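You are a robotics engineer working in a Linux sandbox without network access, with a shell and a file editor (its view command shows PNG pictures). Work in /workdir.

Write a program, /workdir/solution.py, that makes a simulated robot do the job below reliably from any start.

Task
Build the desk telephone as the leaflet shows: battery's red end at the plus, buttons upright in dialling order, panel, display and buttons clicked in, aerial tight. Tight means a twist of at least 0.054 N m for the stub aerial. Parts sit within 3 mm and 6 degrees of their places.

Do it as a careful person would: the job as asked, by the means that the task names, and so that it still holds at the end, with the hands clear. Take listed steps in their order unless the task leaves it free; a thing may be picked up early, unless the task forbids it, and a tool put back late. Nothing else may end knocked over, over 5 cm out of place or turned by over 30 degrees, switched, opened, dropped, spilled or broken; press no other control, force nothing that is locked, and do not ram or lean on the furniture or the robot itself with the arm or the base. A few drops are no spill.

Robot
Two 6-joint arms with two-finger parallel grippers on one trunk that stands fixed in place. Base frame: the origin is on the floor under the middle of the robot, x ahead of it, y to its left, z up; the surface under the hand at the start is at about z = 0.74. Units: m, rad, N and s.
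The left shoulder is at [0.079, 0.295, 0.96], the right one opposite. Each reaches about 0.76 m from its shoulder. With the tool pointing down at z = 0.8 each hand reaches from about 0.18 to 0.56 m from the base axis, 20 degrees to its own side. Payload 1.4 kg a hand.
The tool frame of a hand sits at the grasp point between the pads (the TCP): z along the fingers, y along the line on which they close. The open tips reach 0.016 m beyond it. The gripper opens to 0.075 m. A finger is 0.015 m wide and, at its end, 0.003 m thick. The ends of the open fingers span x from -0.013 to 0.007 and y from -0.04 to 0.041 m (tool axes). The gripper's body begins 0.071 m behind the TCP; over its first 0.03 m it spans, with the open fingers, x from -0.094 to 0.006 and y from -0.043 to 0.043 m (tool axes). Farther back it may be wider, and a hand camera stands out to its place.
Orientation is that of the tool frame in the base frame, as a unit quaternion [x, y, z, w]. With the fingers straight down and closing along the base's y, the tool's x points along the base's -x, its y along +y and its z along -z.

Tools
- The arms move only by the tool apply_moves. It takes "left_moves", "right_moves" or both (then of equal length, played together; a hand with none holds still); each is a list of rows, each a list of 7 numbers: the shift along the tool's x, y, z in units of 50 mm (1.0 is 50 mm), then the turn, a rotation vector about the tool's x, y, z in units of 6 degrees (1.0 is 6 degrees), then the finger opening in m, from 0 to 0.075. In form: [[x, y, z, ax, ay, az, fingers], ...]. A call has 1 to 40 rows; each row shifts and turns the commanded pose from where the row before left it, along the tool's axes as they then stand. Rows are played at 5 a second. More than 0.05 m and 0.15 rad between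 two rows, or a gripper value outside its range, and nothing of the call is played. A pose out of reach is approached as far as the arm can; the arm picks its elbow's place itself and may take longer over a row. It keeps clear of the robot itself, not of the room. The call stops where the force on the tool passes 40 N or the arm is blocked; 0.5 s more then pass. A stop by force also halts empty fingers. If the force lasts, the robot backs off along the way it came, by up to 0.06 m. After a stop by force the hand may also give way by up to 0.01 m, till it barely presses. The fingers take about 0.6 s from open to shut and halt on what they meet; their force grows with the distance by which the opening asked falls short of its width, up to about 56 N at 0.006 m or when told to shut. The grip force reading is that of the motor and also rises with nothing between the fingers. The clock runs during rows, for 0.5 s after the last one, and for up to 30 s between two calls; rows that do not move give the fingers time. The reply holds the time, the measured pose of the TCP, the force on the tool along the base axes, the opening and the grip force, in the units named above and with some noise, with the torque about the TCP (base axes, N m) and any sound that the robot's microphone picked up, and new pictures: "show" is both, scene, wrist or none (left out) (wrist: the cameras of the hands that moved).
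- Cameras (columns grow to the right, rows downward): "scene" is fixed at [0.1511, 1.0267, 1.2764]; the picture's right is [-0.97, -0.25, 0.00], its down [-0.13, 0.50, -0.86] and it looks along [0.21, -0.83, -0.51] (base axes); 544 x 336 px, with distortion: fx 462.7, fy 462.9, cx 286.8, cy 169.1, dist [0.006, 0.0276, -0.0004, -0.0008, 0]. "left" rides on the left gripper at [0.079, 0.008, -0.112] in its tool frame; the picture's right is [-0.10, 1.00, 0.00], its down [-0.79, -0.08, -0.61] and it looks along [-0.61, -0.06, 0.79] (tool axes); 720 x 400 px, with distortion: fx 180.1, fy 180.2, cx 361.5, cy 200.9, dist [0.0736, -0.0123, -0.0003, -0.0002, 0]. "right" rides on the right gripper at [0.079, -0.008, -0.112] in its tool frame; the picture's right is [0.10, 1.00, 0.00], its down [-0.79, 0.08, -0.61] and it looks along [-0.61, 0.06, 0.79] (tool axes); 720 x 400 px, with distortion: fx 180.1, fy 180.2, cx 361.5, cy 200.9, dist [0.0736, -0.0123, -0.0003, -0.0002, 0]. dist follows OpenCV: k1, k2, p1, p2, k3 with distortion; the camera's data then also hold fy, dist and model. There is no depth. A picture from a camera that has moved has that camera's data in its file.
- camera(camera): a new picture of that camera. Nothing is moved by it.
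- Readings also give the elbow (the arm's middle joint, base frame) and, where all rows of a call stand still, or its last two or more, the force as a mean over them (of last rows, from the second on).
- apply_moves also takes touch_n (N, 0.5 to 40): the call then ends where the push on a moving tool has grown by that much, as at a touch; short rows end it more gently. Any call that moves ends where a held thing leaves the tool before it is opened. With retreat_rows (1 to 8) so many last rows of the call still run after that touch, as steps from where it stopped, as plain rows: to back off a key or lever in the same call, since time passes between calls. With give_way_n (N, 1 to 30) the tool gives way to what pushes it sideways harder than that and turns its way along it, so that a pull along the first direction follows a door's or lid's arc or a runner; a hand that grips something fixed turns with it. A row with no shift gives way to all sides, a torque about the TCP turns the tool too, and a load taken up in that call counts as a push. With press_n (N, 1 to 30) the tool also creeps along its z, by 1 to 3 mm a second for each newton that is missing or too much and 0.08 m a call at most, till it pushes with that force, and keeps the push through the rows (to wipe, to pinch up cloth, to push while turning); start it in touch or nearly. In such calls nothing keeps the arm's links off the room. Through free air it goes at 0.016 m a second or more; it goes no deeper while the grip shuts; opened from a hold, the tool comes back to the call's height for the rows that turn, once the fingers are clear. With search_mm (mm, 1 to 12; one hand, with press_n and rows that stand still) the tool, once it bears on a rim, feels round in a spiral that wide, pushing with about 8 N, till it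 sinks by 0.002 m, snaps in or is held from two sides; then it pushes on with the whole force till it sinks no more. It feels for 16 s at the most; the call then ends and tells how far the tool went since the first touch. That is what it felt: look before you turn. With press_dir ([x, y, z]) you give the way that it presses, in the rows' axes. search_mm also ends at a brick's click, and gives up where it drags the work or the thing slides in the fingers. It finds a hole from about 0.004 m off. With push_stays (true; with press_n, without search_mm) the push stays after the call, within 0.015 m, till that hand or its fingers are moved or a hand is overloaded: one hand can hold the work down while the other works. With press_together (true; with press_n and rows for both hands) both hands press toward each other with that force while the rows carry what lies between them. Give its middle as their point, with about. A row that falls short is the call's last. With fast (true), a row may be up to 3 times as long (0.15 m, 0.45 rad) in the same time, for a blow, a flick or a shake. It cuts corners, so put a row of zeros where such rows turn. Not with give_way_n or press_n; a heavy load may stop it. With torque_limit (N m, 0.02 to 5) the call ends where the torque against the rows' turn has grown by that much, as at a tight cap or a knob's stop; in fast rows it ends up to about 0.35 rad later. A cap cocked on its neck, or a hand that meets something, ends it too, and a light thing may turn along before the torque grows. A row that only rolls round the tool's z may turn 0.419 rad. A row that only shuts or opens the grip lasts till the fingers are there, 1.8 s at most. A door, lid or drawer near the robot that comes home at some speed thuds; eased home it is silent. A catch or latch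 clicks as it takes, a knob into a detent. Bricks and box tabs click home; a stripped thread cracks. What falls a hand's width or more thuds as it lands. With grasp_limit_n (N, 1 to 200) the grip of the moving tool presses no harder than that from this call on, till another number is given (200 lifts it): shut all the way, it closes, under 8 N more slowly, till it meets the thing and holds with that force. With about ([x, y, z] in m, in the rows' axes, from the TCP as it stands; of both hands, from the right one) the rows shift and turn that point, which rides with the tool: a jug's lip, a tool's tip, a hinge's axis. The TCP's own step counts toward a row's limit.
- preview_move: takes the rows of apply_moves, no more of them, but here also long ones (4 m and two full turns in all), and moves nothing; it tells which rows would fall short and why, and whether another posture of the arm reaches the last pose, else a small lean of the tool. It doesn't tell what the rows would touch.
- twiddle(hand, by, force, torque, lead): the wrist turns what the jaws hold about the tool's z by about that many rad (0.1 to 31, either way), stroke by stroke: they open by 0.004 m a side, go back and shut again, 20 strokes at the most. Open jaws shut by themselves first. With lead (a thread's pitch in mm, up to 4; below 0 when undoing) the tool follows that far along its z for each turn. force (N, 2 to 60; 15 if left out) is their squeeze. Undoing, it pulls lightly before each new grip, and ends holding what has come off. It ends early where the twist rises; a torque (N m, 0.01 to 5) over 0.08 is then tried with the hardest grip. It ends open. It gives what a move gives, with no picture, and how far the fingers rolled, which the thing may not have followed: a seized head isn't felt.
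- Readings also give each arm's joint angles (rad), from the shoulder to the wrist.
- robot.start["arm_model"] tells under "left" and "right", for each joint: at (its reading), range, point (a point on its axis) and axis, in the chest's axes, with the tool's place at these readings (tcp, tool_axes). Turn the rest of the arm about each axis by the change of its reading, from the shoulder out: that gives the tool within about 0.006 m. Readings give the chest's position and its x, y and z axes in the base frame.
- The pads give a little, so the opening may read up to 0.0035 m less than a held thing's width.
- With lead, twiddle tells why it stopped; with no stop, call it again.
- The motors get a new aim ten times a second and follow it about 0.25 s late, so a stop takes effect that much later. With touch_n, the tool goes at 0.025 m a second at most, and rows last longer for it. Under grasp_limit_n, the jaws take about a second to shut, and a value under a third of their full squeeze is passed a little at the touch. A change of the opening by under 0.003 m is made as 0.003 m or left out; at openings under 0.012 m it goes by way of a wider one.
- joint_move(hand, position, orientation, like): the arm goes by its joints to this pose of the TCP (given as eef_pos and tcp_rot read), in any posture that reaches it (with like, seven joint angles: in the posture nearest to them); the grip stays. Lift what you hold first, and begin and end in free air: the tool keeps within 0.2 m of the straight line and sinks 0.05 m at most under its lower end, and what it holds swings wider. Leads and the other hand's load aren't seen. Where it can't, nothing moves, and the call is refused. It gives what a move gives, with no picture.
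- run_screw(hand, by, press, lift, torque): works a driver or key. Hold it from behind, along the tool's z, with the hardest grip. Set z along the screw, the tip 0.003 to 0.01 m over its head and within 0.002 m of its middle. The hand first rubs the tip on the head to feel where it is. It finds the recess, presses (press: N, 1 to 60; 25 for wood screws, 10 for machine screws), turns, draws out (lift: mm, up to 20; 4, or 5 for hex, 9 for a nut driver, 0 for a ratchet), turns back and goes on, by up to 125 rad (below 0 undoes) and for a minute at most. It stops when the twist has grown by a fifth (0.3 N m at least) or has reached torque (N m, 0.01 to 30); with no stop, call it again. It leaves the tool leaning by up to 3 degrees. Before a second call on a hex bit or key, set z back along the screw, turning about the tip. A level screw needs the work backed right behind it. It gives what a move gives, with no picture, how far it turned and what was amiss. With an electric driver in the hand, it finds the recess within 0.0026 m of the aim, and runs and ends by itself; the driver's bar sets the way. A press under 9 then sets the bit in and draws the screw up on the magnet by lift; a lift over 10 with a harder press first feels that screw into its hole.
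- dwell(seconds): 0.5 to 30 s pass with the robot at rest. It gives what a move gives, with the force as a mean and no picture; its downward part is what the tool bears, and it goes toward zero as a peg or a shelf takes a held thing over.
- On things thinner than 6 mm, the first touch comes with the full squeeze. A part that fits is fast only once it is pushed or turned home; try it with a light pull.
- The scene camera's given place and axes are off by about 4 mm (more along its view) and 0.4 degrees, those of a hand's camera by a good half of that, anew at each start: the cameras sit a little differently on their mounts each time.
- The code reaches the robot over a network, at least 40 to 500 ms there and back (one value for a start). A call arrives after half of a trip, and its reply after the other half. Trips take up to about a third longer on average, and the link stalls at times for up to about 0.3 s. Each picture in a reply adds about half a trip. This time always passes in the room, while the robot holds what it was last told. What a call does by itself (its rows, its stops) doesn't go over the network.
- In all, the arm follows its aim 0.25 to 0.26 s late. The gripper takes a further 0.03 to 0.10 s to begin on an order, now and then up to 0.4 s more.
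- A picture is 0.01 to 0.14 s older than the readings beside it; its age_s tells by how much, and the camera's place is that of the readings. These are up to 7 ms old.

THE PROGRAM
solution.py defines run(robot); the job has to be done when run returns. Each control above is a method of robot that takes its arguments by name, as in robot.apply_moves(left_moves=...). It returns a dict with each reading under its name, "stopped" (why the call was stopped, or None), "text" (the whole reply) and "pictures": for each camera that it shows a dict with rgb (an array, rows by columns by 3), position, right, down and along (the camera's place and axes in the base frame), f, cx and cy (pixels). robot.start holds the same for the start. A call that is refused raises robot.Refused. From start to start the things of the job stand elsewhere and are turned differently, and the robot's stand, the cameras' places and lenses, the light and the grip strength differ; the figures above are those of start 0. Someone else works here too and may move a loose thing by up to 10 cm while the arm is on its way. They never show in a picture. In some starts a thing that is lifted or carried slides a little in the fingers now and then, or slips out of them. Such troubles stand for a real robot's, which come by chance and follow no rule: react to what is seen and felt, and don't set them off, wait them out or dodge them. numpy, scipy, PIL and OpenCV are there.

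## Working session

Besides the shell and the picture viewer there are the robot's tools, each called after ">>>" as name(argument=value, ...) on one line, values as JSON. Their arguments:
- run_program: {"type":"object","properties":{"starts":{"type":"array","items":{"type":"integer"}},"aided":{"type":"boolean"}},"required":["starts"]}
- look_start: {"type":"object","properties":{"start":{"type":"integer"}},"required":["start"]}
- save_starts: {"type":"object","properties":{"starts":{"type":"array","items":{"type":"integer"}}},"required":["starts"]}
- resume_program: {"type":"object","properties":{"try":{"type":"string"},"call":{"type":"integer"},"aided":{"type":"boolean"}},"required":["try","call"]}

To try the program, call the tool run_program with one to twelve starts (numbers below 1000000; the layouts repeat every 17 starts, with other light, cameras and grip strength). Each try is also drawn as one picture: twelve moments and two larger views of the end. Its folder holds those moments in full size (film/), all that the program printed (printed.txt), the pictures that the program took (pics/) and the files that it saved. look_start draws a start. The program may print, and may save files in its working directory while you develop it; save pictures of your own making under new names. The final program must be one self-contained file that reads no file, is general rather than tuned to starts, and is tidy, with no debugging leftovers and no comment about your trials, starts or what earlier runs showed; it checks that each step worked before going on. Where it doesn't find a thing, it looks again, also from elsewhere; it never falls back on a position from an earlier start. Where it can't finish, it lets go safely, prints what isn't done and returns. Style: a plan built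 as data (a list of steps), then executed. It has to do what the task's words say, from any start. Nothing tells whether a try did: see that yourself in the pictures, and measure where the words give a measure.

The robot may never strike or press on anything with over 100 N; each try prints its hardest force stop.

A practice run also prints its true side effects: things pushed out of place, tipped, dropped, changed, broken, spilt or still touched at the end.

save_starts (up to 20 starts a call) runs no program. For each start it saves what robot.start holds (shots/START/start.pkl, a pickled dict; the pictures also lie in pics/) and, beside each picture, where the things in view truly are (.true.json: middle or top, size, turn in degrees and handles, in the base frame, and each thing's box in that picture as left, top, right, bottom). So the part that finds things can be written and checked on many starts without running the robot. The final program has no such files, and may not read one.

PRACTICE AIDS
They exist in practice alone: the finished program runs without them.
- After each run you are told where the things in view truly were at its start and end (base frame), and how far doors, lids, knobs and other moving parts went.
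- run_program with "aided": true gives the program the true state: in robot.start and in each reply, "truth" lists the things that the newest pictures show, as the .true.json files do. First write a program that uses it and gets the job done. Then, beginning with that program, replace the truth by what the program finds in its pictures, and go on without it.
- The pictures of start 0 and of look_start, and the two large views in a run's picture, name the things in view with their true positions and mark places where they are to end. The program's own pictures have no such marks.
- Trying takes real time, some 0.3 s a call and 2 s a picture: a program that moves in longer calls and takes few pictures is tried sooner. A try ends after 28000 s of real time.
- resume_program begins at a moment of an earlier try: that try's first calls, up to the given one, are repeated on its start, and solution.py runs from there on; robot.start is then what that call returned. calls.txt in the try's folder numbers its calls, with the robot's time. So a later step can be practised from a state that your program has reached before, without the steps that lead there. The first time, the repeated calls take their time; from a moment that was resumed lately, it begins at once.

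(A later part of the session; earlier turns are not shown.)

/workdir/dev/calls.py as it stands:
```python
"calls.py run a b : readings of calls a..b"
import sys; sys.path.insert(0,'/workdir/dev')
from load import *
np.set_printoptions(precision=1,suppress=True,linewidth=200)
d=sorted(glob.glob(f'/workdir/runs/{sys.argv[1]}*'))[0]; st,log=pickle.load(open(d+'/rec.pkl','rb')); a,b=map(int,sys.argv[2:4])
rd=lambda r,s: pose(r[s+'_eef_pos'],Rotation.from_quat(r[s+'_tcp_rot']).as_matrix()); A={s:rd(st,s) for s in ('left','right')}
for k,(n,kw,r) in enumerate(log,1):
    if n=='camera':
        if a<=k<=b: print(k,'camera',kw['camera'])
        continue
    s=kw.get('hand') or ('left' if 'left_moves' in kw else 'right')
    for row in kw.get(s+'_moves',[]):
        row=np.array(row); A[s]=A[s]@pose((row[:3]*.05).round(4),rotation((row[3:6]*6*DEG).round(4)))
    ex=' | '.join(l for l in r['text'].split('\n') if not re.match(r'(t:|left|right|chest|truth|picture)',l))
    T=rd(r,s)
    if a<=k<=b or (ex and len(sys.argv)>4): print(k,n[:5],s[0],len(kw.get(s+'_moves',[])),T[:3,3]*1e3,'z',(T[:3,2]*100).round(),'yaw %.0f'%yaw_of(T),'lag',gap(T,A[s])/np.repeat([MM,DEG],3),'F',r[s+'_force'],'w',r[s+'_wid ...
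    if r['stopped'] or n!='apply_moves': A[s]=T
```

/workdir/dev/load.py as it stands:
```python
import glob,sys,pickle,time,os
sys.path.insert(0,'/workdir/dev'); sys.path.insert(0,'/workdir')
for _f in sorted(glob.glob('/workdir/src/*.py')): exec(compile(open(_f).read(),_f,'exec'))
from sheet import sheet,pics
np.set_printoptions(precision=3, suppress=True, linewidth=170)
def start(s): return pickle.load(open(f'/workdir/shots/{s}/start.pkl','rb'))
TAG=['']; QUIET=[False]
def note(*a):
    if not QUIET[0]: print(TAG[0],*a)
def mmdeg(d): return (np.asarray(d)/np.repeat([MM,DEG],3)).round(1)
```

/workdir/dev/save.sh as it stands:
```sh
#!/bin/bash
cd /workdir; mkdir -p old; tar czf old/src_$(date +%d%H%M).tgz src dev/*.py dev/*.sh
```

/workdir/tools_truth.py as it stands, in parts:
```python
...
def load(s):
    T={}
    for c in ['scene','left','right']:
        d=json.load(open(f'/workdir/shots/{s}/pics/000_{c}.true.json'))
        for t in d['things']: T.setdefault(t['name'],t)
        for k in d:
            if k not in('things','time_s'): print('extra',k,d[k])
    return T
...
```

```bash
cd /workdir; cat src/d_view.py | sed -n 95,256p
```

```text
        return unit(np.c_[flat, np.ones(len(flat))]) @ self.T[:3, :3].T

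    def shows(self, points):
        """Which points lie in the picture and are not behind the gripper."""
        u, v = np.moveaxis(self.project(points), -1, 0)
        rows, columns = self.blocked.shape
        inside = (u > 4) & (v > 4) & (u < columns - 5) & (v < rows - 5)
        return inside & (self.blocked[(v * inside).astype(int), (u * inside).astype(int)] == 0)

    def hidden(self, points, but=()):
        hidden = np.zeros(len(points), bool)
        for body in self.blockers:
            if not any(body is other for other in but):
                back = inverse(body.T)
                hidden |= body.shape.hides(apply(back, self.T[:3, 3]), apply(back, points), 0.3 * MM)
        return hidden

    def sample(self, points, image=None):
        pixels = self.project(points).astype(np.float32)
        return cv2.remap(self.smooth if image is None else image, pixels, None, cv2.INTER_CUBIC,
                         borderMode=cv2.BORDER_REPLICATE)

    def seen(self, body, but=()):
        """The indices of a body's edge points that should show."""
        shape = body.shape
        eye = apply(inverse(body.T), self.T[:3, 3])
        index = np.flatnonzero(shape.facing(eye))
        index = index[self.shows(apply(body.T, shape.points[index]))]
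        index = index[~shape.hides(eye, shape.points[index])]
        return index[~self.hidden(apply(body.T, shape.points[index]), (body, *but))]

    def profiles(self, body, index, reach, image=None):
        """Looks across a body's edges, `reach` pixels to either side, in half pixels."""
        points = apply(body.T, body.shape.points[index])
        pixels = self.project(points)
        rates = np.stack([self.project(points + 1e-5 * axis) - pixels for axis in np.eye(3)], -1) / 1e-5
        along = np.einsum("nij,nj->ni", rates, body.shape.tangents[index] @ body.T[:3, :3].T)
        density = np.minimum(1.0, np.linalg.norm(along, axis=1) * body.shape.spacing * MM / 2.5)
        along = unit(along)
        across = along[:, ::-1] * [-1, 1]
        offsets = np.arange(-np.ceil(reach) - 2.5, np.ceil(reach) + 2.6, 0.5)
        spots = pixels[:, None] + offsets[:, None] * across[:, None]
        profile = sum(cv2.remap(self.smooth if image is None else image, (spots + k * along[:, None]).astype(np.float32),
                                None, cv2.INTER_CUBIC, borderMode=cv2.BORDER_REPLICATE) for k in (-1, 0, 1)) / 3
        profile = profile.reshape(len(points), len(offsets), -1)
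        step = np.linalg.norm(profile[:, 5:-3] - profile[:, 3:-5], axis=2)
        light = profile.mean(2)
        ridge = 2 * light[:, 4:-4] - light[:, :-8] - light[:, 8:]
        is_line = body.shape.kind[index, None] == LINE
        response = np.where(is_line, ridge, step)
        before, here, after = response[:, :-2], response[:, 1:-1], response[:, 2:]
        contrast = np.where(is_line, light[:, 5:-5] - np.maximum(light[:, 1:-9], light[:, 9:-1]), here)
        contrast = np.maximum(contrast, 0) / (4 + 0.05 * np.abs(light[:, 5:-5]))
        strength = ((here > before) & (here >= after)) * contrast ** 2 / (1 + contrast ** 2)
        place = offsets[5:-5] + np.clip(0.25 * (before - after) / np.minimum(before - 2 * here + after, -1e-6), -.25, .25)
        return Profiles(points, density * body.shape.weight[index], np.einsum("ni,nij->nj", across, rates), place,
                        strength, contrast)

    def edges(self, body, index, width, image=None):
        """For edge points: the points, the pixels to the likeliest edge across them, its strength, their shares
        and the pixels across per metre."""
        found = self.profiles(body, index, 2 * width, image)
        best = np.arange(len(index)), (found.strength * (1 + 0.15 * np.log1p(found.contrast))
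                                       * np.exp(-0.5 * (found.place / width) ** 2)).argmax(1)
        return found.points, found.place[best], found.strength[best], found.share, found.rate


def agreement(views, body, changes, reach):
    """How much of a body's edges lies on the pictures' edges after each of many nudges about its middle, of up to
    `reach` mm, and how much edge there was to see."""
    scores, amount = np.zeros(len(changes)), 1e-6
    for view in views:
        index = view.seen(body)
        if len(index):
            found = view.profiles(body, index, 2 * reach + 2)
            soft = np.pad(found.strength, ((0, 0), (3, 3)))
            soft = np.max([np.roll(soft, k, axis=1) * np.exp(-0.2 * k * k) for k in range(-2, 3)], axis=0)
            moves = np.c_[found.rate, np.cross(found.points - body.middle, found.rate)] @ changes.T
            columns = np.clip(np.rint(2 * moves) + soft.shape[1] // 2, 0, soft.shape[1] - 1).astype(int)
            scores, amount = scores + found.share @ np.take_along_axis(soft, columns, 1), amount + found.share.sum()
    return scores, amount


def snap(views, body, reach):
    """The level nudge, up to `reach` mm, that lays most of a body's edges on the pictures' edges.

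    Also returns by how much that raises their share, and how much edge there was to see.
    """
    steps = np.arange(-reach, reach + 1) * MM
    turns = steps[abs(steps) < min(reach - 0.5, 600 / reach ** 2) * MM] / body.shape.radius
    changes = grid(steps, steps, [0], [0], [0], turns)
    scores, amount = agreement(views, body, changes, reach)
    distances = np.hypot(np.linalg.norm(changes[:, :2], axis=1), changes[:, 5] * body.shape.radius)
    best = np.argmax(scores / amount - 0.05 * distances / (reach * MM))
    change = lever(pose(body.middle), body.T) @ changes[best]
    return change, (scores[best] - scores[distances < 1.1 * MM].max()) / amount, amount


def adjust(views, bodies, widths, channel=None, believed=None):
    """Moves the doubtful ones among views and bodies till the bodies' edges lie on the pictures' edges.

    Each of them gets `sure`, the covariance that is left. Returns, for each body, the share of its
    edges that the pictures bear out and how much edge there was to see.
    """
    free = [item for item in (*views, *bodies) if item.doubt is not None]
    slots = {id(item): slice(6 * k, 6 * k + 6) for k, item in enumerate(free)}
    believed = [(believed or {}).get(item, item.T) for item in free]
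    prior = block_diag(*[np.linalg.inv(item.doubt) for item in free]) if free else np.zeros((0, 0))
    information, visible = prior, {}
    for round_, width in enumerate(widths):
        rows, offsets, weights, shares, owners = [np.zeros((0, len(prior)))], [[]], [[]], [[]], [[]]
        for view, (k, body) in itertools.product(views, enumerate(bodies)):
            if round_ % 3 == 0:
                visible[id(view), k] = view.seen(body)
            if len(visible[id(view), k]):
                points, offset, strength, share, rate = view.edges(body, visible[id(view), k], width,
                                                                   channel and channel(view))
                row = np.zeros((len(points), len(prior)))
                for item, sign in ((view, -1), (body, 1)):
                    if item.doubt is not None:
                        row[:, slots[id(item)]] = sign * np.c_[rate, np.cross(points - item.T[:3, 3], rate)]
                for gathered, new in zip((rows, offsets, weights, shares, owners),
                                         (row, offset, strength * share, share, np.full(len(points), k))):
                    gathered.append(new)
        rows, offsets, weights, shares, owners = map(np.concatenate, (rows, offsets, weights, shares, owners))
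        pull = prior @ np.concatenate([[]] + [gap(T, item.T) for T, item in zip(believed, free)])
        step = np.zeros(len(prior))
        for tolerance in (1.0, 0.7, 0.5, 0.5):
            trust = weights / (1 + ((offsets - rows @ step) / (tolerance * width)) ** 2) ** 2 / (0.5 * width) ** 2
            information = prior + rows.T @ (rows * trust[:, None])
            step = np.linalg.solve(information, pull + rows.T @ (trust * offsets))
        for item in free:
            item.T = nudge(item.T, step[slots[id(item)]])
    covariance = np.linalg.inv(information)
    for item in free:
        item.sure = covariance[slots[id(item)], slots[id(item)]]
    borne = weights * np.exp(-0.5 * ((offsets - rows @ step) / 0.6) ** 2)
    amounts = np.bincount(owners.astype(int), shares, len(bodies))
    return np.bincount(owners.astype(int), borne, len(bodies)) / (amounts + 1e-6), amounts


def overlap(view, mat, doubt):
    """The nudge of the camera, within its doubt, that lays the mat's outline most tightly round the picture's blue."""
    random = np.random.default_rng(0)
    v, u = random.integers(view.blocked.shape, size=(9000, 2)).T
    v, u = v[view.blocked[v, u] == 0], u[view.blocked[v, u] == 0]
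    vote = 1.15 * ramp(view.blue[v, u] / np.percentile(view.blue[v, u], 97), 0.4, 0.6) - 0.15
    rays, middle, scatter = view.rays(np.c_[u, v]).T.astype(np.float32), np.zeros(6), doubt
    for _ in range(14):
        changes = middle + random.standard_normal((160, 6)) @ np.linalg.cholesky(scatter).T
        turned = Rotation.from_rotvec(changes[:, 3:]).as_matrix().astype(np.float32) @ rays
        eyes = (view.T[:3, 3] + changes[:, :3] - mat.T[:3, 3]).astype(np.float32)[..., None]
        hits = abs(eyes[:, :2] + turned[:, :2] * eyes[:, 2:] / np.maximum(-turned[:, 2:], 1e-3))
        scores = ((hits[:, 0] < mat.shape.high[0]) & (hits[:, 1] < mat.shape.high[1])) @ vote
        best = changes[np.argsort((changes @ np.linalg.inv(doubt) * changes).sum(1) - scores)[:24]]
        scatter = 0.2 * scatter + 0.8 * (best - middle).T @ (best - middle) / len(best)
        middle = best.mean(0)
    return middle


def grid(*axes):
    return np.array(list(itertools.product(*axes)), float)
```

```bash
cd /workdir; grep -n -B12 -A10 search_mm runs/016_start0/solution.py | sed -n 1,60p | cut -c1-170; for r in 015_start0 015_start17 016_start0 016_start17 016_start34; do echo == $r; cut -c1-330 runs/$r/printed.txt | head -14; done
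```

```text
943-        """Pushes down in steps, up to that force or till something clicks, and eases off again."""
944-        start, depth = self.aim, 0.0
945-        downward = gap(self.calibration.reading(shift(z=-0.01) @ self.T), self.read) / 0.01
946-        while not self.clicked and self.push < force - 1 and depth < 0.03:
947-            depth += np.clip((force - self.push) / 3000, 0.0015, 0.004)
948-            self.command([nudge(start, downward * depth)], 3)
949-            note('      press %.1f' % (depth / MM), self.reply.get(self.side + '_mean force'), (self.T[:3, 3] / MM).round(1), extra(self.reply))  #D
950-        self.command([nudge(start, downward * -0.001)], 1)
951-
952-    def feel(self, force, free_lag):
953-        """Feels round for the opening under the held part. The aim creeps meanwhile, so it is estimated anew."""
954-        self.take(self.robot.apply_moves(**{self.side + "_moves": [[0, 0, 0, 0, 0, 0, self.opening]] * 2},
955:                                         press_n=force, search_mm=5, press_dir=(-self.T[2, :3]).tolist()))
956-        note('      feel', self.reply['stopped'], self.reply.get(self.side + '_mean force'), extra(self.reply), 'aim-read', mmdeg(gap(self.aim, self.read)))  #D
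957-        if self.reply["stopped"] and "measured" in self.reply["stopped"]:
958-            self.aim = self.read
959-        else:
960-            self.aim = pose(self.read[:3, 3] + free_lag - UP * max(self.push, 0) / 2000, self.aim[:3, :3])
961-
962-
963-# ---------------------------------------------------------------- keeping clear of things
964-
965-STAND = 0.16, 0.857  # how far ahead and how high the robot's own platform reaches
== 015_start0
^^^^^^^^^^
  File "solution.py", line 901, in command
    raise Trouble(f"the {self.side} arm was held up: {self.reply['stopped'] or 'out of reach'}")
<run_path>.Trouble: the left arm was held up: stopped in row 2 (left hand): the held thing left the tool; the commanded pose is now the measured one

calls 51 cpu 4
== 015_start17
le
    self.step(T if askew else shift(*gain * error) @ self.T, 0.008)
    ~~~~~~~~~^^^^^^^^^^^^^^^^^^^^^^^^^^^^^^^^^^^^^^^^^^^^^^^^^^^^^^
  File "solution.py", line 917, in step
    raise Trouble(f"something is in the {self.side} hand's way")
<run_path>.Trouble: something is in the left hand's way

calls 59 cpu 5
== 016_start0
and(aims + [arm.calibration.reading(goal)])
    ~~~~~~~~~~~^^^^^^^^^^^^^^^^^^^^^^^^^^^^^^^^^^^^^^^^
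  File "solution.py", line 901, in command
    raise Trouble(f"the {self.side} arm was held up: {self.reply['stopped'] or 'out of reach'}")
<run_path>.Trouble: the right arm was held up: out of reach

calls 123 cpu 10
== 016_start17
^^^^^^^^^^^^^
  File "solution.py", line 1322, in take
    arm.settle(part.T @ grip, 1.2, 1.2)
    ~~~~~~~~~~^^^^^^^^^^^^^^^^^^^^^^^^^
  File "solution.py", line 939, in settle
    raise Trouble(f"the {self.side} hand came down on something")
<run_path>.Trouble: the left hand came down on something

calls 52 cpu 5
== 016_start34
le
    self.step(T if askew else shift(*gain * error) @ self.T, 0.008)
    ~~~~~~~~~^^^^^^^^^^^^^^^^^^^^^^^^^^^^^^^^^^^^^^^^^^^^^^^^^^^^^^
  File "solution.py", line 917, in step
    raise Trouble(f"something is in the {self.side} hand's way")
<run_path>.Trouble: something is in the left hand's way

calls 143 cpu 11
```

```bash
cd /workdir; dev/save.sh; grep -h -A1 "take base" runs/032*/notes.txt | cut -c1-150 | head; grep -h "grip .* w [0-5]\.[0-9] " runs/032*/notes.txt | cut -c1-120 | head -20; cd dev; python calls.py 032_start104 36 48 | cut -c1-260; cat ../src/c_chain.py | sed -n 1,71p
```

```text
#33  take base left lean 0 sup 0.73 [-0.1 -0.3  0.3 -0.1  0.1 -0. ]
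#37       seen mat 0.71 [0. 0.] cam [ 0.2 -0.1  0.5 -0.   0.1 -0.1] base:71 *:48 0:69 [0.1 0.1 0. ]
--
#33  take base left lean 0 sup 0.77 [ 0.1 -0.4 -0.1  0.1  0.   0.1]
#37       seen mat 0.78 [0. 5.] cam [0.9 0.1 0.4 0.  0.1 0.2] base:76 9:71 [ 0.2 -1.4  0. ]
--
#33  take base left lean 20 sup 0.15 [ 1.5  1.  -0.3 -0.   0.1  0.5]
#33 TROUBLE set the base in place the base is not where it was
--
#37  take base left lean 20 sup 0.14 [0.2 0.1 0.  0.2 0.2 0.1]
#37    grip [-0.2  0.1  0.1 -0.2 -0.3  0. ] w 2.5 sup 0.71 [ 0.1  0.1  0.3  0.2  0.  -0.1] sz 0.52
#117    grip [ 0.  -0.7  0.4  0.1 -0.1 -0.2] w 2.7 sup 0.67 [ 0.2 -0.3 -0.2  0.1  0.1 -0.3] sz 0.45
#37    grip [ 0.3 -0.2  0.1  0.2  0.3 -0.1] w 2.7 sup 0.76 [ 0.1  0.3 -0.7 -0.5 -0.  -0.1] sz 0.52
#35    grip [ 0.3  0.3  0.6  0.1 -0.6  0. ] w 2.7 sup 0.76 [ 0.2  0.2  0.7 -0.4 -0.   0.2] sz 0.52
#37    grip [ 0.3  0.2 -1.3 -0.1  0.1 -0.1] w 2.7 sup 0.80 [ 0.  0.  0.  0. -0.  0.] sz 0.51
36 apply l 4 [373.2 -24.5 772.7] z [  -2.   -3. -100.] yaw 89 lag [-1.3  0.1  2.2 -0.1  0.3  0.4] F [-1.7, 2.2, 2.7] w 0.0027 
37 apply l 1 [373.2 -24.5 772.7] z [  -2.   -3. -100.] yaw 89 lag [-1.3  0.1  2.2 -0.1  0.3  0.4] F [-2.1, 2.6, 3.0] w 0.0027 
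38 apply l 1 [372.9 -25.9 792.9] z [  -2.   -4. -100.] yaw 90 lag [-0.4 -1.6 -4.8 -0.6  0.4  0.1] F [0.6, -0.6, -1.9] w 0.0042 
39 apply l 4 [362.3 -22.8 793.1] z [  -3.   -3. -100.] yaw 89 lag [64.5  0.7 -0.6  0.6  1.1 -0.4] F [0.5, 0.2, -0.5] w 0.0 stopped in row 1 (left hand): the held thing left the tool; the commanded pose is now the measured one
40 apply l 1 [363.  -22.8 814.9] z [  -3.   -3. -100.] yaw 89 lag [ 0.6 -0.2 -3.2 -0.4 -0.2 -0. ] F [0.6, -0.1, -1.5] w 0.0 
41 apply l 5 [357.8   0.4 792.1] z [  -2.   -3. -100.] yaw 75 lag [-3.6  0.6 -1.2  0.4  0.6  0.3] F [2.6, -3.1, -2.0] w 0.0 
42 apply l 1 [358.1   0.1 792.1] z [  -2.   -3. -100.] yaw 75 lag [-3.3  0.3 -1.2  0.2  0.6  0.2] F [3.1, -4.3, -0.6] w 0.0 
43 apply l 1 [359.   -1.7 814.5] z [  -1.   -4. -100.] yaw 75 lag [ 0.9 -2.  -2.5 -0.6 -0.4  0.1] F [0.2, -0.6, -2.5] w 0.0 
44 apply l 3 [359.7   0.  795.4] z [  -1.   -4. -100.] yaw 75 lag [-2.7  0.1  1.5  0.   0.3  0.2] F [0.3, -0.4, 0.5] w 0.0 
45 apply l 1 [360.2  -0.3 795.3] z [  -1.   -4. -100.] yaw 75 lag [-2.2 -0.2  1.4 -0.   0.2  0.2] F [-0.5, 0.4, 0.3] w 0.0 
46 apply l 1 [362.   -3.1 818.2] z [  -0.   -5. -100.] yaw 75 lag [ 1.8 -3.  -2.2 -0.6 -0.5 -0.1] F [0.2, 0.3, -1.0] w 0.0 
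47 apply l 3 [360.    0.4 795.8] z [  -1.   -3. -100.] yaw 75 lag [-2.3  0.2  2.6  0.2  0.4  0.1] F [-3.0, 3.0, 0.9] w 0.0 
48 apply l 1 [360.2   0.3 795.8] z [  -1.   -4. -100.] yaw 75 lag [-2.1  0.1  2.6  0.1  0.3  0.1] F [-3.4, 3.6, 1.7] w 0.0 


# ---------------------------------------------------------------- the arm's kinematics

JOINTS = [0, 1, 3, 4, 5, 6]


def turns_about(axis, point, angles):
    """The poses that turn by each of the angles about a line."""
    K = np.cross(np.eye(3), axis)
    angles = np.asarray(angles)[..., None, None]
    T = np.zeros(angles.shape[:-2] + (4, 4))
    T[..., :3, :3] = np.eye(3) + np.sin(angles) * K + (1 - np.cos(angles)) * (K @ K)
    T[..., :3, 3] = point - T[..., :3, :3] @ point
    T[..., 3, 3] = 1
    return T


class Chain:
    """A swivel, three parallel hinges and a wrist of two joints, laid out at the posture `home`."""

    home = np.array([0, 0, 0, 0, np.pi / 2, 0])

    def __init__(self, model, chest):
        self.low, self.high = np.array(model["range"])[JOINTS].T
        points = apply(chest, np.array(model["point"])[JOINTS])
        axes = unit(np.array(model["axis"])[JOINTS] @ chest[:3, :3].T)
        tool = chest @ pose(model["tcp"], Rotation.from_matrix(np.array(model["tool_axes"]).T).as_matrix())
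        for j, change in enumerate(self.home - np.array(model["at"])[JOINTS]):
            T = turns_about(axes[j], points[j], change)
            points[j:], axes[j:], tool = apply(T, points[j:]), axes[j:] @ T[:3, :3].T, T @ tool
        self.points, self.axes, self.tool = points, axes, tool
        self.wrist = points[5] + axes[5] * (axes[5] @ (points[4] - points[5]))

    def links(self, q):
        """How each link has moved from home, for one posture or many."""
        frames = [np.eye(4)]
        for j in range(6):
            frames.append(frames[-1] @ turns_about(self.axes[j], self.points[j], q[..., j] - self.home[j]))
        return frames

    def forward(self, q):
        return self.links(q)[-1] @ self.tool

    def solve(self, T):
        """Joint angles for tool poses, and how far (rad) they are from the nearest limit: below 0 out of reach."""
        def planar(v):
            return v[..., 0] + 1j * v[..., 2]

        moved = T @ inverse(self.tool)
        wrist = moved[..., :3, :3] @ self.wrist + moved[..., :3, 3] - self.points[0]
        azimuth = np.arctan2(wrist[..., 1], wrist[..., 0])
        turn = turns_about(UP, np.zeros(3), -azimuth)[..., :3, :3] @ moved[..., :3, :3]
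        pointing = turn @ self.axes[5]
        side = np.cross(self.axes[4], self.axes[5])
        lean = np.angle(planar(self.axes[5]) / planar(pointing))
        shoulder, elbow, hinge = planar(self.points[1:4])
        upper, fore = elbow - shoulder, hinge - elbow
        span = (np.hypot(wrist[..., 0], wrist[..., 1]) + 1j * wrist[..., 2] + planar(self.points[0]) - shoulder
                - (planar(self.wrist) - hinge) * np.exp(-1j * lean))
        cosine = (abs(span) ** 2 - abs(upper) ** 2 - abs(fore) ** 2) / (2 * abs(upper) * abs(fore))
        bend = np.arccos(np.clip(cosine, -1, 1))
        q3 = np.angle(fore / upper) + bend
        q2 = np.angle((upper + fore * np.exp(-1j * q3)) / span)
        across = np.einsum("...ji,...j->...i", turn, turns_about(self.axes[1], np.zeros(3), lean)[..., :3, :3]
                           @ self.axes[4])
        q = np.stack([azimuth * self.axes[0, 2], q2, q3, wrap(lean - q2 - q3, 2 * np.pi),
                      np.pi / 2 + np.arcsin(np.clip(pointing[..., 1] * side[1], -1, 1)),
                      np.arctan2(across @ side, across @ self.axes[4])], axis=-1)
        room = np.minimum(q - self.low, self.high - q).min(-1)
        return q, np.minimum(room, np.where(cosine < 1, 0.5 * bend - 0.15, -0.15 - (cosine - 1)))
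```

```bash
cd /workdir; cat src/k_find.py src/i_room.py; grep -h "TROUBLE" runs/032*/notes.txt | sed 's/^#[0-9]* //' | cut -c1-170 | sort | uniq -c | sort -rn | head -30
```

```text
# ---------------------------------------------------------------- finding parts in pictures

class Overhead:
    """Pictures laid over each other on a level plane, as maps of tints and of edges in cells of 2 mm."""

    cell = 2 * MM

    def __init__(self, views, low, high, height):
        self.low, self.size = low, np.array([fft.next_fast_len(int(n / 4)) * 4 for n in (high - low) / self.cell + 4])
        xs, ys = (low[k] + (np.arange(self.size[k] // 4) * 4 + 1.5) * self.cell for k in (0, 1))
        points = grid(xs, ys, [height]).reshape(len(xs), len(ys), 3)
        fine, coarse = tuple(self.size[::-1] * 2), tuple(self.size[::-1])
        total, weights = 0.0, 1e-3
        for view in views:
            pixels = cv2.resize(view.project(points).astype(np.float32), fine)
            clear = cv2.remap(1 - view.blocked, pixels, None, cv2.INTER_NEAREST)
            sight = view.T[:3, 3] - points
            weight = cv2.resize((0.04 * sight[..., 2] / np.linalg.norm(sight, axis=2) ** 3).astype(np.float32) ** 2, coarse)
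            weight *= cv2.resize(cv2.erode(clear, np.ones((5, 5))), coarse, interpolation=cv2.INTER_NEAREST)
            tones = cv2.remap(view.tones, pixels, None, cv2.INTER_LINEAR)
            dx, dy = (cv2.Sobel(tones, -1, *order, scale=1 / 8) for order in ((0, 1), (1, 0)))
            xx, xy, yy = (cv2.transform(product, np.ones((1, 3))) for product in (dx * dx, dx * dy, dy * dy))
            edges = np.dstack([xx - yy, 2 * xy]) / (xx + yy + 0.003)[..., None]
            edges, tones = (cv2.resize(image, coarse, interpolation=cv2.INTER_AREA) for image in (edges, tones))
            total, weights = total + np.dstack([view.tints(tones), edges]) * weight[..., None], weights + weight
        self.spectra = fft.rfft2(np.moveaxis(total / weights[..., None], 2, 0).astype(np.float32))

    def sweep(self, channel, points, weights):
        """For every cell, the weighted sum of a map at points round it."""
        kernel = np.zeros(self.size, np.float32)
        np.add.at(kernel, tuple(np.rint(-points[:, :2].T / self.cell).astype(int) % self.size[:, None]), weights)
        return self.spectra[channel] * fft.rfft2(kernel)

    def match(self, kind, side, height):
        """For every cell, how well a part lying on that side has its middle there, and the yaw at which it does."""
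        centred = side @ shift(*-kind.shape.middle)
        corners = apply(centred, kind.shape.hull)[:, :2]
        corners = corners[ConvexHull(corners).vertices]
        outline, normals = [], []
        for a, b in zip(corners, np.roll(corners, -1, axis=0)):
            count = int(round(np.linalg.norm(b - a) / MM))
            outline += [(*a + (b - a) * (k + 0.5) / count, 0) for k in range(count)]
            normals += [np.arctan2(*(b - a)[::-1]) + np.pi / 2] * count
        if kind in (BASE, PANEL):
            level = abs(kind.shape.points[:, 2] - height * MM) < MM
            outline = apply(centred, kind.shape.points[level])
            normals = np.arctan2(*kind.shape.tangents[level, 1::-1].T) + np.pi / 2
        steps = 1 if len(kind.twins) > 2 and side[2, 2] > 0.5 else int(np.pi * kind.shape.radius / 0.004) * 2
        best, yaws = np.zeros(self.size), np.zeros(self.size)
        for yaw in np.arange((steps + 1) // 2 if kind in (BUTTON, AERIAL, HANDSET, BOARD) else steps) * 360 / steps:
            turn, doubled = spin("z", yaw), 2 * (np.array(normals) + yaw * DEG)
            edges = sum(self.sweep(-2 + k, apply(turn, outline), wave(doubled) / len(outline))
                        for k, wave in enumerate((np.cos, np.sin)))
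            tints = sum(self.sweep(tint, apply(turn @ centred, points), 1 / len(points) / len(kind.paint))
                        for points, tint in kind.paint)
            score = fft.irfft2(edges, self.size) * fft.irfft2(tints, self.size) ** 2
            yaws[score > best], best = yaw, np.maximum(score, best)
        return best, yaws


def nearest(views, point, count):
    """The pictures that show a point from nearest."""
    views = [view for view in views if view.shows(point[None])[0]]
    return sorted(views, key=lambda view: np.linalg.norm(view.T[:3, 3] - point))[:count]


def painted(part, views):
    """How well the pictures show a part's tints."""
    shares = []
    for points, tint in part.kind.paint:
        points = apply(part.T, points)
        found = np.concatenate([[]] + [view.tints(view.sample(points[None], view.tones)[0])[view.shows(points), tint]
                                       for view in views])
        shares += [found.mean()] if len(found) else []
    return np.mean(shares) if shares else 0.0


def covered(bodies, points):
    """Which points lie within the outline of one of the bodies, seen from above."""
    inside = np.zeros(len(points), bool)
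    for body in bodies:
        planes = ConvexHull(apply(body.T, body.shape.hull)[:, :2]).equations
        inside |= (points[:, :2] @ planes[:, :2].T + planes[:, 2]).max(1) < 0.005
    return inside


class Finder:
    """Searches a stretch of the table, as some pictures show it, for parts that are not yet accounted for."""

    def __init__(self, world, views, middle=None, span=1.0):
        self.world, self.views = world, views
        centre = world.mat.T[:2, 3]
        middle = centre if middle is None else middle[:2]
        self.low = np.maximum(middle - span, centre - MAT.high[:2] - 0.04)
        self.high = np.minimum(middle + span, centre + MAT.high[:2] + 0.06)
        self.overhead = functools.lru_cache(None)(
            lambda height: Overhead(views, self.low - 0.05, self.high + 0.05, MAT_TOP + height * MM))

    def candidates(self, kind, count):
        """The places (x, y) that look most like a kind's middle, with the yaw for each of its sides."""
        scores, yaws = map(np.array, zip(*(self.overhead(height).match(kind, side, height) for side, height in kind.sides)))
        ahead = self.low[0] - 0.05 + np.arange(scores.shape[1]) * Overhead.cell - self.world.mat.T[0, 3]
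        score = scores.max(0) * (1 - 0.5 * ramp(abs(ahead), 0.18, 0.2))[:, None]
        cells = np.argwhere((score > 0.06) & (score == cv2.dilate(score, np.ones((11, 11)))))
        places = self.low - 0.05 + cells * Overhead.cell
        free = ((places > self.low) & (places < self.high)).all(1) & ~covered(self.world.lying() + self.world.fixtures, places)
        order = [k for k in np.argsort(-score[tuple(cells.T)]) if free[k]][:count]
        return [(places[k], yaws[:, cells[k, 0], cells[k, 1]], score[tuple(cells[k])]) for k in order]

    def examine(self, kind, place, yaws):
        """The best fit of a kind about a place, with its merit."""
        views, fits = nearest(self.views, np.r_[place, MAT_TOP + 0.01], 4), [(0.0, None)]
        for view in views:
            view.blockers = self.world.lying()
        for (side, _), yaw in zip(kind.sides, yaws):
            for turn in {BASE: (0, 90, 180, 270), BUTTON: (0, 90), PANEL: (0, 180), AERIAL: (0, 180)}.get(kind, (0,)):
                trial = Part("", kind)
                trial.T, trial.raised = flat_pose(*place, 0, yaw + turn) @ side @ shift(*-kind.shape.middle), side[2, 3]
                fits.append((self.world.refit(trial, views, 22 if kind is BASE else 5) * painted(trial, views), trial))
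        return max(fits, key=lambda fit: fit[0])

    def find(self, parts):
        """Gives the parts, which are all of one kind, the best places that are convincing."""
        kind = parts[0].kind
        candidates = self.candidates(kind, len(parts) + 3 + len(parts) // 2)
        fits = [self.examine(kind, place, yaws) for place, yaws, _ in candidates]
        note(parts[0].name, ' '.join('%.2f/%.2f' % (c[2], f[0]) for c, f in zip(candidates, fits)))  #D
        waiting = list(parts)
        fits = [(merit * likeness ** 0.3, trial) for (merit, trial), (*_, likeness) in zip(fits, candidates)]
        for merit, trial in sorted(fits, key=lambda fit: -fit[0]):
            if waiting and merit > 0.25 and not covered(self.world.lying(), trial.middle[None])[0]:
                part = waiting.pop(0)
                part.T, part.raised, part.leeway = trial.T, trial.raised, trial.leeway


# ---------------------------------------------------------------- keeping clear of things

STAND = 0.16, 0.857  # how far ahead and how high the robot's own platform reaches


class Relief:
    """How high things stand over each millimetre of the table, also with every thing grown sideways."""

    size = np.array([1100, 1500])
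    growths = {"fine": 2, "coarse": 11, "links": 45}

    def __init__(self, mat, bodies, columns=()):
        self.origin = mat.T[:2, 3] - [0.6, 0.75]
        ahead, left = np.ix_(*(self.origin[k] + np.arange(self.size[k]) * MM for k in (0, 1)))
        x, y = ahead - mat.T[0, 3], left - mat.T[1, 3]
        table = np.where((abs(x) < 0.175) & (abs(y) < 0.43), MAT_TOP, MAT_TOP - MAT_THICKNESS)
        leaflet = np.clip((x - 0.21) * 1.75, 0, 0.28) * (abs(y) < 0.22)
        wall, clutter, stand = 2.0 * (y < -0.565), 0.12 * (y > 0.58), 0.12 * ((ahead < STAND[0]) & (abs(left) < 0.44))
        heights = (table + leaflet + wall + clutter + stand).astype(np.float32)
        outlines = [apply(body.T, corners) for body in bodies for corners in body.shape.corners] + list(columns)
        for corners in sorted(outlines, key=lambda points: points[:, 2].max()):
            cv2.fillConvexPoly(heights, cv2.convexHull(np.array(self.cells(corners)[::-1], np.int32).T.copy()),
                               float(corners[:, 2].max()))
        self.maps = {name: cv2.dilate(heights, np.ones((2 * grow + 1,) * 2, np.uint8))
                     for name, grow in self.growths.items()}

    def cells(self, points):
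        return tuple(np.clip(np.rint((points[..., k] - self.origin[k]) / MM), 0, self.size[k] - 1).astype(np.int32)
                     for k in (0, 1))

    def over(self, name, poses, points):
        """For each pose, the least height of the points (given in its axes) over what is below them."""
        placed = (points.astype(np.float32) @ poses[:, :3, :3].transpose(0, 2, 1).astype(np.float32)
                  + poses[:, None, :3, 3].astype(np.float32))
        return (placed[..., 2] - self.maps[name][self.cells(placed)]).min(1)

    def links_clear(self, chain, q):
        frames, spots = chain.links(q), chain.points
        least = [self.over("links", frames[link], np.array(points)) for link, points in (
            (3, np.linspace(spots[2], spots[3], 5)), (4, [spots[3], 2 * spots[4] - chain.wrist]),
            (6, [chain.wrist, (2 * chain.wrist + chain.tool[:3, 3]) / 3]))]
        return np.min(least, axis=0) - 0.045

    def clearance(self, arm, tools, q, opening, fine=True):
        """How high each of the tool's poses keeps the arm over everything, less the margins its bulkier parts need."""
        fingers, body = hand_points(round(opening / MM))
        read = arm.chain.forward(q)
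        corners = body @ read[:, :3, :3].transpose(0, 2, 1) + read[:, None, :3, 3]
        off_stand = np.linalg.norm(np.maximum(corners[..., ::2] - STAND, 0), axis=-1).min(1) - 0.02
        return np.min([self.over("fine" if fine else "coarse", tools, fingers), self.over("coarse", tools, body) - 0.004,
                       self.links_clear(arm.chain, q), off_stand], axis=0)
      6 TROUBLE take the hands clear the base is no longer seen in the fingers
      6 TROUBLE set the base in place the base is not where it was
      6 TROUBLE screw the aerial tight the right arm can't reach there
      5 TROUBLE set the base in place the base is no longer seen in the fingers
      4 TROUBLE lay the handset in its cradle can't find the handset
      1 TROUBLE set the base in place the left arm was held up: stopped in row 1 (left hand): the held thing left the tool; the commanded pose is now the measured one
      1 TROUBLE lay the handset in its cradle the left arm was held up: out of reach
      1 TROUBLE lay the handset in its cradle the fingers missed the handset
      1 TROUBLE fit the speaker the left hand came down on something
      1 TROUBLE fit the display the display has not stayed in its seat
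      1 TROUBLE fit the display the display does not click in
      1 TROUBLE fit button 3 the button 3 is not where it was
      1 TROUBLE fit button 2 the right arm was held up: stopped in row 5 (right hand): the held thing left the tool; the commanded pose is now the measured one
      1 TROUBLE fit button # the button # does not go in
```

```bash
cd /workdir/dev; for r in 103 106 107; do python calls.py 032_start$r 36 43 | cut -c1-170; echo; done; python - <<'E'
import pickle
for r in (104,103):
    st,log=pickle.load(open(f'/workdir/runs/032_start{r}/rec.pkl','rb'))
    print(r,[(k,l[2]['left_grip_force'],l[2]['left_width']) for k,l in enumerate(log,1) if 35<=k<=42])
E
python pv.py 032_start104 3 1 0,0,720,400 33 37 42; cat ../src/e_hand.py
```

```text
36 apply l 4 [428.7  87.1 771.2] z [  -5.    1. -100.] yaw 90 lag [-0.6 -1.2  1.8 -0.6  0.1  0.4] F [-4.3, 3.0, 3.1] w 0.0025 
37 apply l 1 [428.8  87.  771.2] z [  -5.    1. -100.] yaw 90 lag [-0.5 -1.3  1.8 -0.5  0.2  0.4] F [-4.3, 2.4, 2.9] w 0.0025 
38 apply l 1 [426.5  84.5 789.8] z [  -6.    0. -100.] yaw 90 lag [-2.3 -2.5 -6.5 -0.7  0.7  0. ] F [1.1, 0.3, -4.9] w 0.0025 
39 apply l 13 [414.8 134.7 789.4] z [  -9.    1. -100.] yaw 46 lag [-9.1  0.4 -0.8 -0.   2.2  0.4] F [-0.6, -0.4, -2.4] w 0.0027 
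40 apply l 1 [415.  134.6 789.3] z [  -9.    1. -100.] yaw 46 lag [-8.9  0.3 -0.9 -0.1  2.1  0.4] F [-2.1, 0.6, -2.8] w 0.0027 
41 apply l 3 [424.9 133.2 775.3] z [  -5.    1. -100.] yaw 45 lag [-9.  -0.1 -0.9 -0.5  2.3  0.2] F [-1.7, -0.1, -2.4] w 0.0027 
42 apply l 3 [425.4 133.3 771.5] z [  -5.    1. -100.] yaw 45 lag [-8.5  0.  -0.2 -0.4  2.2  0.2] F [-0.2, -0.8, -2.5] w 0.0025 
43 apply l 3 [432.2 132.1 771.8] z [  -2.    1. -100.] yaw 45 lag [-1.7 -1.2  0.1 -0.4  0.5  0.2] F [-1.0, -0.1, 0.3] w 0.0158 

36 apply r 1 [374.  -74.  792.7] z [ -3.  16. -99.] yaw -90 lag [-2.6 -1.4 -5.4 -0.3  0.7 -0. ] F [0.4, -0.1, -4.2] w 0.0027 
37 apply r 17 [422.4 -12.9 797.4] z [ 12.   6. -99.] yaw -165 lag [-3.4  3.4  1.2  1.1  1.3  0. ] F [-1.7, -0.4, -2.2] w 0.0027 
38 apply r 1 [422.3 -12.8 797.3] z [ 12.   6. -99.] yaw -165 lag [-3.5  3.5  1.1  1.1  1.3  0. ] F [-1.4, -1.2, -1.4] w 0.0027 
39 apply r 3 [425.4 -16.8 781.4] z [ 14.   3. -99.] yaw -165 lag [-3.8  3.6  1.1  1.1  1.5  0. ] F [-0.1, -1.0, -1.5] w 0.0027 
40 apply r 3 [425.1 -16.8 777.6] z [ 14.   3. -99.] yaw -165 lag [-4.   3.5  1.3  1.1  1.5  0. ] F [-0.8, -0.2, -1.2] w 0.0027 
41 apply r 3 [426.9 -20.1 776.2] z [ 15.   2. -99.] yaw -165 lag [-2.2  0.2 -0.1  0.2  0.8 -0.2] F [0.4, 0.5, 0.0] w 0.0156 
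42 apply r 1 [430.4 -17.6 807.1] z [ 17.   3. -99.] yaw -166 lag [ 3.4  2.8 -3.4  0.7 -0.8 -0. ] F [0.2, 0.4, -1.5] w 0.0156 
43 apply r 1 [427.2 -20.2 807.5] z [ 15.   2. -99.] yaw -165 lag [ 0.2  0.2 -3.   0.   0.  -0.1] F [0.4, 1.3, -1.2] w 0.0156 

36 apply l 4 [493.5 172.2 769.9] z [   1.    1. -100.] yaw 179 lag [-0.5  1.2  2.   0.3 -0.1 -0.6] F [6.7, -2.3, 4.5] w 0.0027 
37 apply l 1 [493.5 172.2 769.9] z [   1.    1. -100.] yaw 179 lag [-0.5  1.2  2.   0.3 -0.1 -0.6] F [6.5, -1.7, 3.2] w 0.0027 
38 apply l 1 [497.2 172.2 787.8] z [   2.    2. -100.] yaw 178 lag [ 3.9 -0.1 -7.1  0.5 -0.8 -0.1] F [0.9, -0.6, -4.6] w 0.0027 
39 apply l 19 [426.4  60.4 792.2] z [   4.    0. -100.] yaw 91 lag [ 4.  -2.8  0.4 -0.4 -1.2  0.5] F [-2.9, 2.9, -3.1] w 0.0027 
40 apply l 1 [426.5  60.3 792.2] z [   4.    0. -100.] yaw 91 lag [ 4.1 -2.9  0.4 -0.4 -1.2  0.5] F [-2.6, 2.1, -0.9] w 0.0027 
41 apply l 3 [422.3  61.9 777.4] z [   2.    1. -100.] yaw 90 lag [ 5.3 -3.9  0.8 -0.5 -1.3  0.4] F [-0.5, -0.9, -1.6] w 0.0027 
42 apply l 3 [421.8  62.4 773.4] z [   1.    1. -100.] yaw 90 lag [ 4.7 -3.3  1.5 -0.4 -1.2  0.4] F [-0.3, 0.4, 0.1] w 0.0027 
43 apply l 3 [418.5  65.2 772.8] z [  -0.    2. -100.] yaw 90 lag [ 1.4 -0.5  0.9  0.2 -0.3  0.4] F [-1.2, 0.1, 0.3] w 0.0159 

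104 [(35, 0.0, 0.0156), (36, 52.0, 0.0027), (37, 52.3, 0.0027), (38, 0.2, 0.0042), (39, 36.2, 0.0), (40, 36.7, 0.0), (41, 36.6, 0.0), (42, 36.4, 0.0)]
103 [(35, 0.0, 0.0155), (36, 59.9, 0.0025), (37, 59.7, 0.0025), (38, 59.2, 0.0025), (39, 60.5, 0.0027), (40, 59.9, 0.0027), (41, 60.2, 0.0027), (42, 59.9, 0.0025)]


# ---------------------------------------------------------------- the gripper (tool axes)

OPEN = 0.075
TIP = 0.015


@functools.lru_cache(maxsize=None)
def gripper(opening_mm):
    shape = Shape(2.0)
    sections = [(15, -6.5, 3.0), (-1, -20, 5.5), (-30, -46, 13), (-58, -92, 22)]
    for side in (-1, 1):
        def at(x, thickness, z):
            return x, side * (opening_mm / 2 + thickness), z

        for pair in zip(sections, sections[1:]):
            shape.solid([at(x, t, z) for z, back, thickness in pair for x in (back, 6.5) for t in (0, thickness)],
                        edges=False)
        front, inward = (1, 0, 0), (0, -side, 0)
        shape.edge(at(6.4, 3.15, 13.5), at(6.4, 5.36, 0), front, front)
        shape.edge(at(6.4, 5.36, -1), at(6.4, 9.72, -19), front, front)
        shape.edge(at(6.4, 0.15, 15), at(6.4, 3.15, 15), front, front, weight=3)
        shape.edge(at(5.4, 0.15, 15), at(-4.1, 0.15, 15), inward, inward)
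        shape.edge(at(-8.6, 0.15, 12), at(-31, 0.87, -15), inward, inward)
    reach = max(44, opening_mm / 2 + 23)
    shape.box(-94, 7, -reach, reach, -72, -57, edges=False)
    shape.box(-94, 4, -46, 46, -95, -72, edges=False)
    shape.box(-76, -12, -32, 32, -150, -95, edges=False)
    return shape.done()


@functools.lru_cache(maxsize=None)
def hand_points(opening_mm):
    """Points on the fingers, and points on the rest of the hand (tool axes)."""
    fingers = [(x, side * (opening_mm / 2 + share * np.interp(-z, [-15, 1, 30, 58], [3.2, 5.5, 13, 22])), z)
               for z in (15, 11, 7, 2, -4, -11, -19, -28, -38, -48) for side in (-1, 1) for share in (0.3, 1)
               for x in np.linspace(-6.3 - 0.86 * (15 - z), 6.4, 4)]
    reach = max(46, opening_mm / 2 + 23)
    body = np.vstack([grid(np.linspace(-94, 7, 6), np.linspace(-reach, reach, 6), [-57]),
                      grid([-94, 7], np.linspace(-reach, reach, 4), [-75, -95]),
                      grid([65, 85, 105], [-28, -9, 9, 28], [-98]), grid([105], [-28, 0, 28], [-118, -138])])
    return np.array(fingers) * MM, body * MM


def gripper_mask(view, tool, opening):
    """Where the hand's camera sees its own gripper."""
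    mask = np.zeros_like(view.blocked)
    for corners in gripper(round(opening / MM)).corners:
        between = (corners[:, None] + corners).reshape(-1, 3) / 2
        cv2.fillConvexPoly(mask, cv2.convexHull(view.project(apply(tool, between)).round().astype(np.int32)), 1)
    mask[:5] = 1
    return cv2.dilate(mask, np.ones((5, 5), np.uint8))
```

View /tmp/a.png

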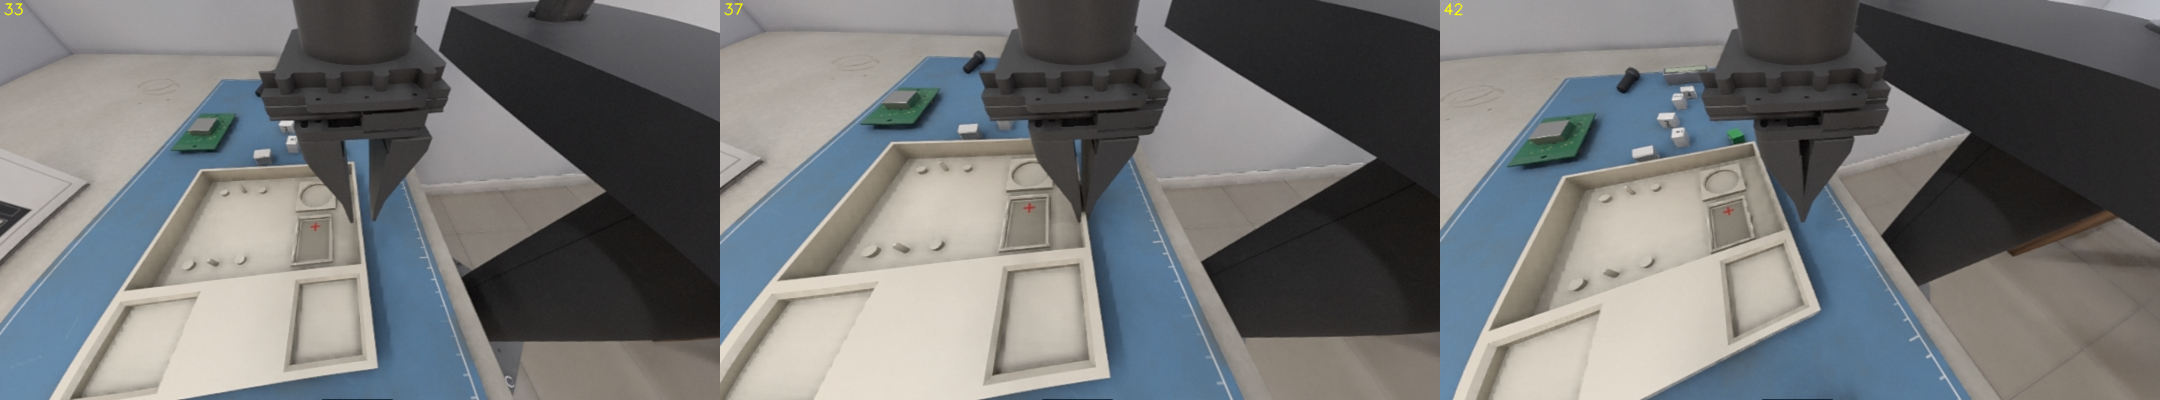

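```bash
cd /workdir; sed -n 1,94p src/d_view.py
```

```text
# ---------------------------------------------------------------- pictures and fitting shapes to them

Profiles = collections.namedtuple("Profiles", "points share rate place strength contrast")
PALE, DARK, GREEN, RED, BRIGHT, OTHER = range(6)


def ramp(values, low, high):
    return np.clip((values - low) / (high - low), 0, 1)


def spread(along, about):
    """A pose's covariance from its deviations in mm and degrees (one figure or three each)."""
    return np.diag(np.r_[np.ones(3) * along * MM, np.ones(3) * about * DEG] ** 2)


def lever(origin, point):
    """Turns a nudge about `origin` into the same motion as a nudge about `point`."""
    A = np.eye(6)
    A[:3, 3:] = -np.cross(np.eye(3), point[:3, 3] - origin[:3, 3])
    return A


class Body:
    """A shape at a believed pose. Without a `doubt` (covariance) a fit leaves it where it is."""

    def __init__(self, shape, T, doubt=None):
        self.shape, self.T, self.doubt = shape, T, doubt

    @property
    def middle(self):
        return apply(self.T, self.shape.middle)


class View:
    """A picture with its lens and its camera's believed pose."""

    def __init__(self, picture):
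        self.rgb = picture["rgb"]
        self.focal = np.array([picture["f"], picture.get("fy", picture["f"])])
        self.centre = np.array([picture["cx"], picture["cy"]])
        self.lens = np.array(picture.get("dist", np.zeros(5)), float)
        axes = Rotation.from_matrix(np.array([picture["right"], picture["down"], picture["along"]]).T)
        self.T = pose(picture["position"], axes.as_matrix())
        self.doubt = self.mat_tone = None
        self.blocked = np.zeros(self.rgb.shape[:2], np.uint8)
        self.blockers = []

    def smooth(self):
        return cv2.GaussianBlur(self.rgb.astype(np.float32), (0, 0), 0.6)

    def blue(self):
        red, green, blue = cv2.split(cv2.GaussianBlur(self.smooth, (0, 0), 1.0))
        return cv2.morphologyEx(np.minimum(blue - red, 3 * (blue - green)) / (blue + red + 20), cv2.MORPH_CLOSE,
                                np.ones((5, 5)))

    def tones(self):
        return np.log(self.smooth + 8)

    def tints(self, tones):
        """How far tones are pale, dark, green, red, pale or green, and anything but the mat's blue (on the last axis)."""
        red, green, blue = np.moveaxis(tones - self.mat_tone, -1, 0)
        greenness, light = green - (red + blue) / 2, (red + green + blue) / 3
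        is_green, is_red = ramp(greenness, 0.1, 0.2), ramp(-greenness, 0.2, 0.35)
        other = np.maximum(ramp(red - blue, 0.12, 0.35), is_green)
        plain = other * (1 - is_green) * (1 - is_red)
        pale, dark = plain * ramp(light, -0.1, 0.2), plain * ramp(-light, -0.15, 0.1)
        return np.stack([pale, dark, is_green, is_red, pale + is_green, other], -1)

    def from_hand(self, mount):
        """The same picture in the tool's frame, with nothing counted as hidden."""
        view = copy.copy(self)
        view.T, view.doubt, view.blocked, view.blockers = mount, None, np.zeros_like(self.blocked), []
        return view

    def project(self, points):
        local = (points - self.T[:3, 3]) @ self.T[:3, :3]
        depth = np.maximum(local[..., 2], 1e-3)
        x, y = local[..., 0] / depth, local[..., 1] / depth
        k1, k2, p1, p2, k3 = self.lens
        r2 = np.minimum(x * x + y * y, 6.0)
        scale = 1 + r2 * (k1 + r2 * (k2 + r2 * k3))
        u = x * scale + 2 * p1 * np.clip(x * y, -6, 6) + p2 * (r2 + 2 * np.minimum(x * x, 6))
        v = y * scale + 2 * p2 * np.clip(x * y, -6, 6) + p1 * (r2 + 2 * np.minimum(y * y, 6))
        return np.stack([u, v], -1) * self.focal + self.centre

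    def rays(self, pixels):
        K = np.array([[self.focal[0], 0, self.centre[0]], [0, self.focal[1], self.centre[1]], [0, 0, 1]])
        flat = cv2.undistortPointsIter(np.array(pixels, float).reshape(-1, 1, 2), K, self.lens, None, None,
                                       (cv2.TERM_CRITERIA_COUNT, 20, 0))[:, 0]
```

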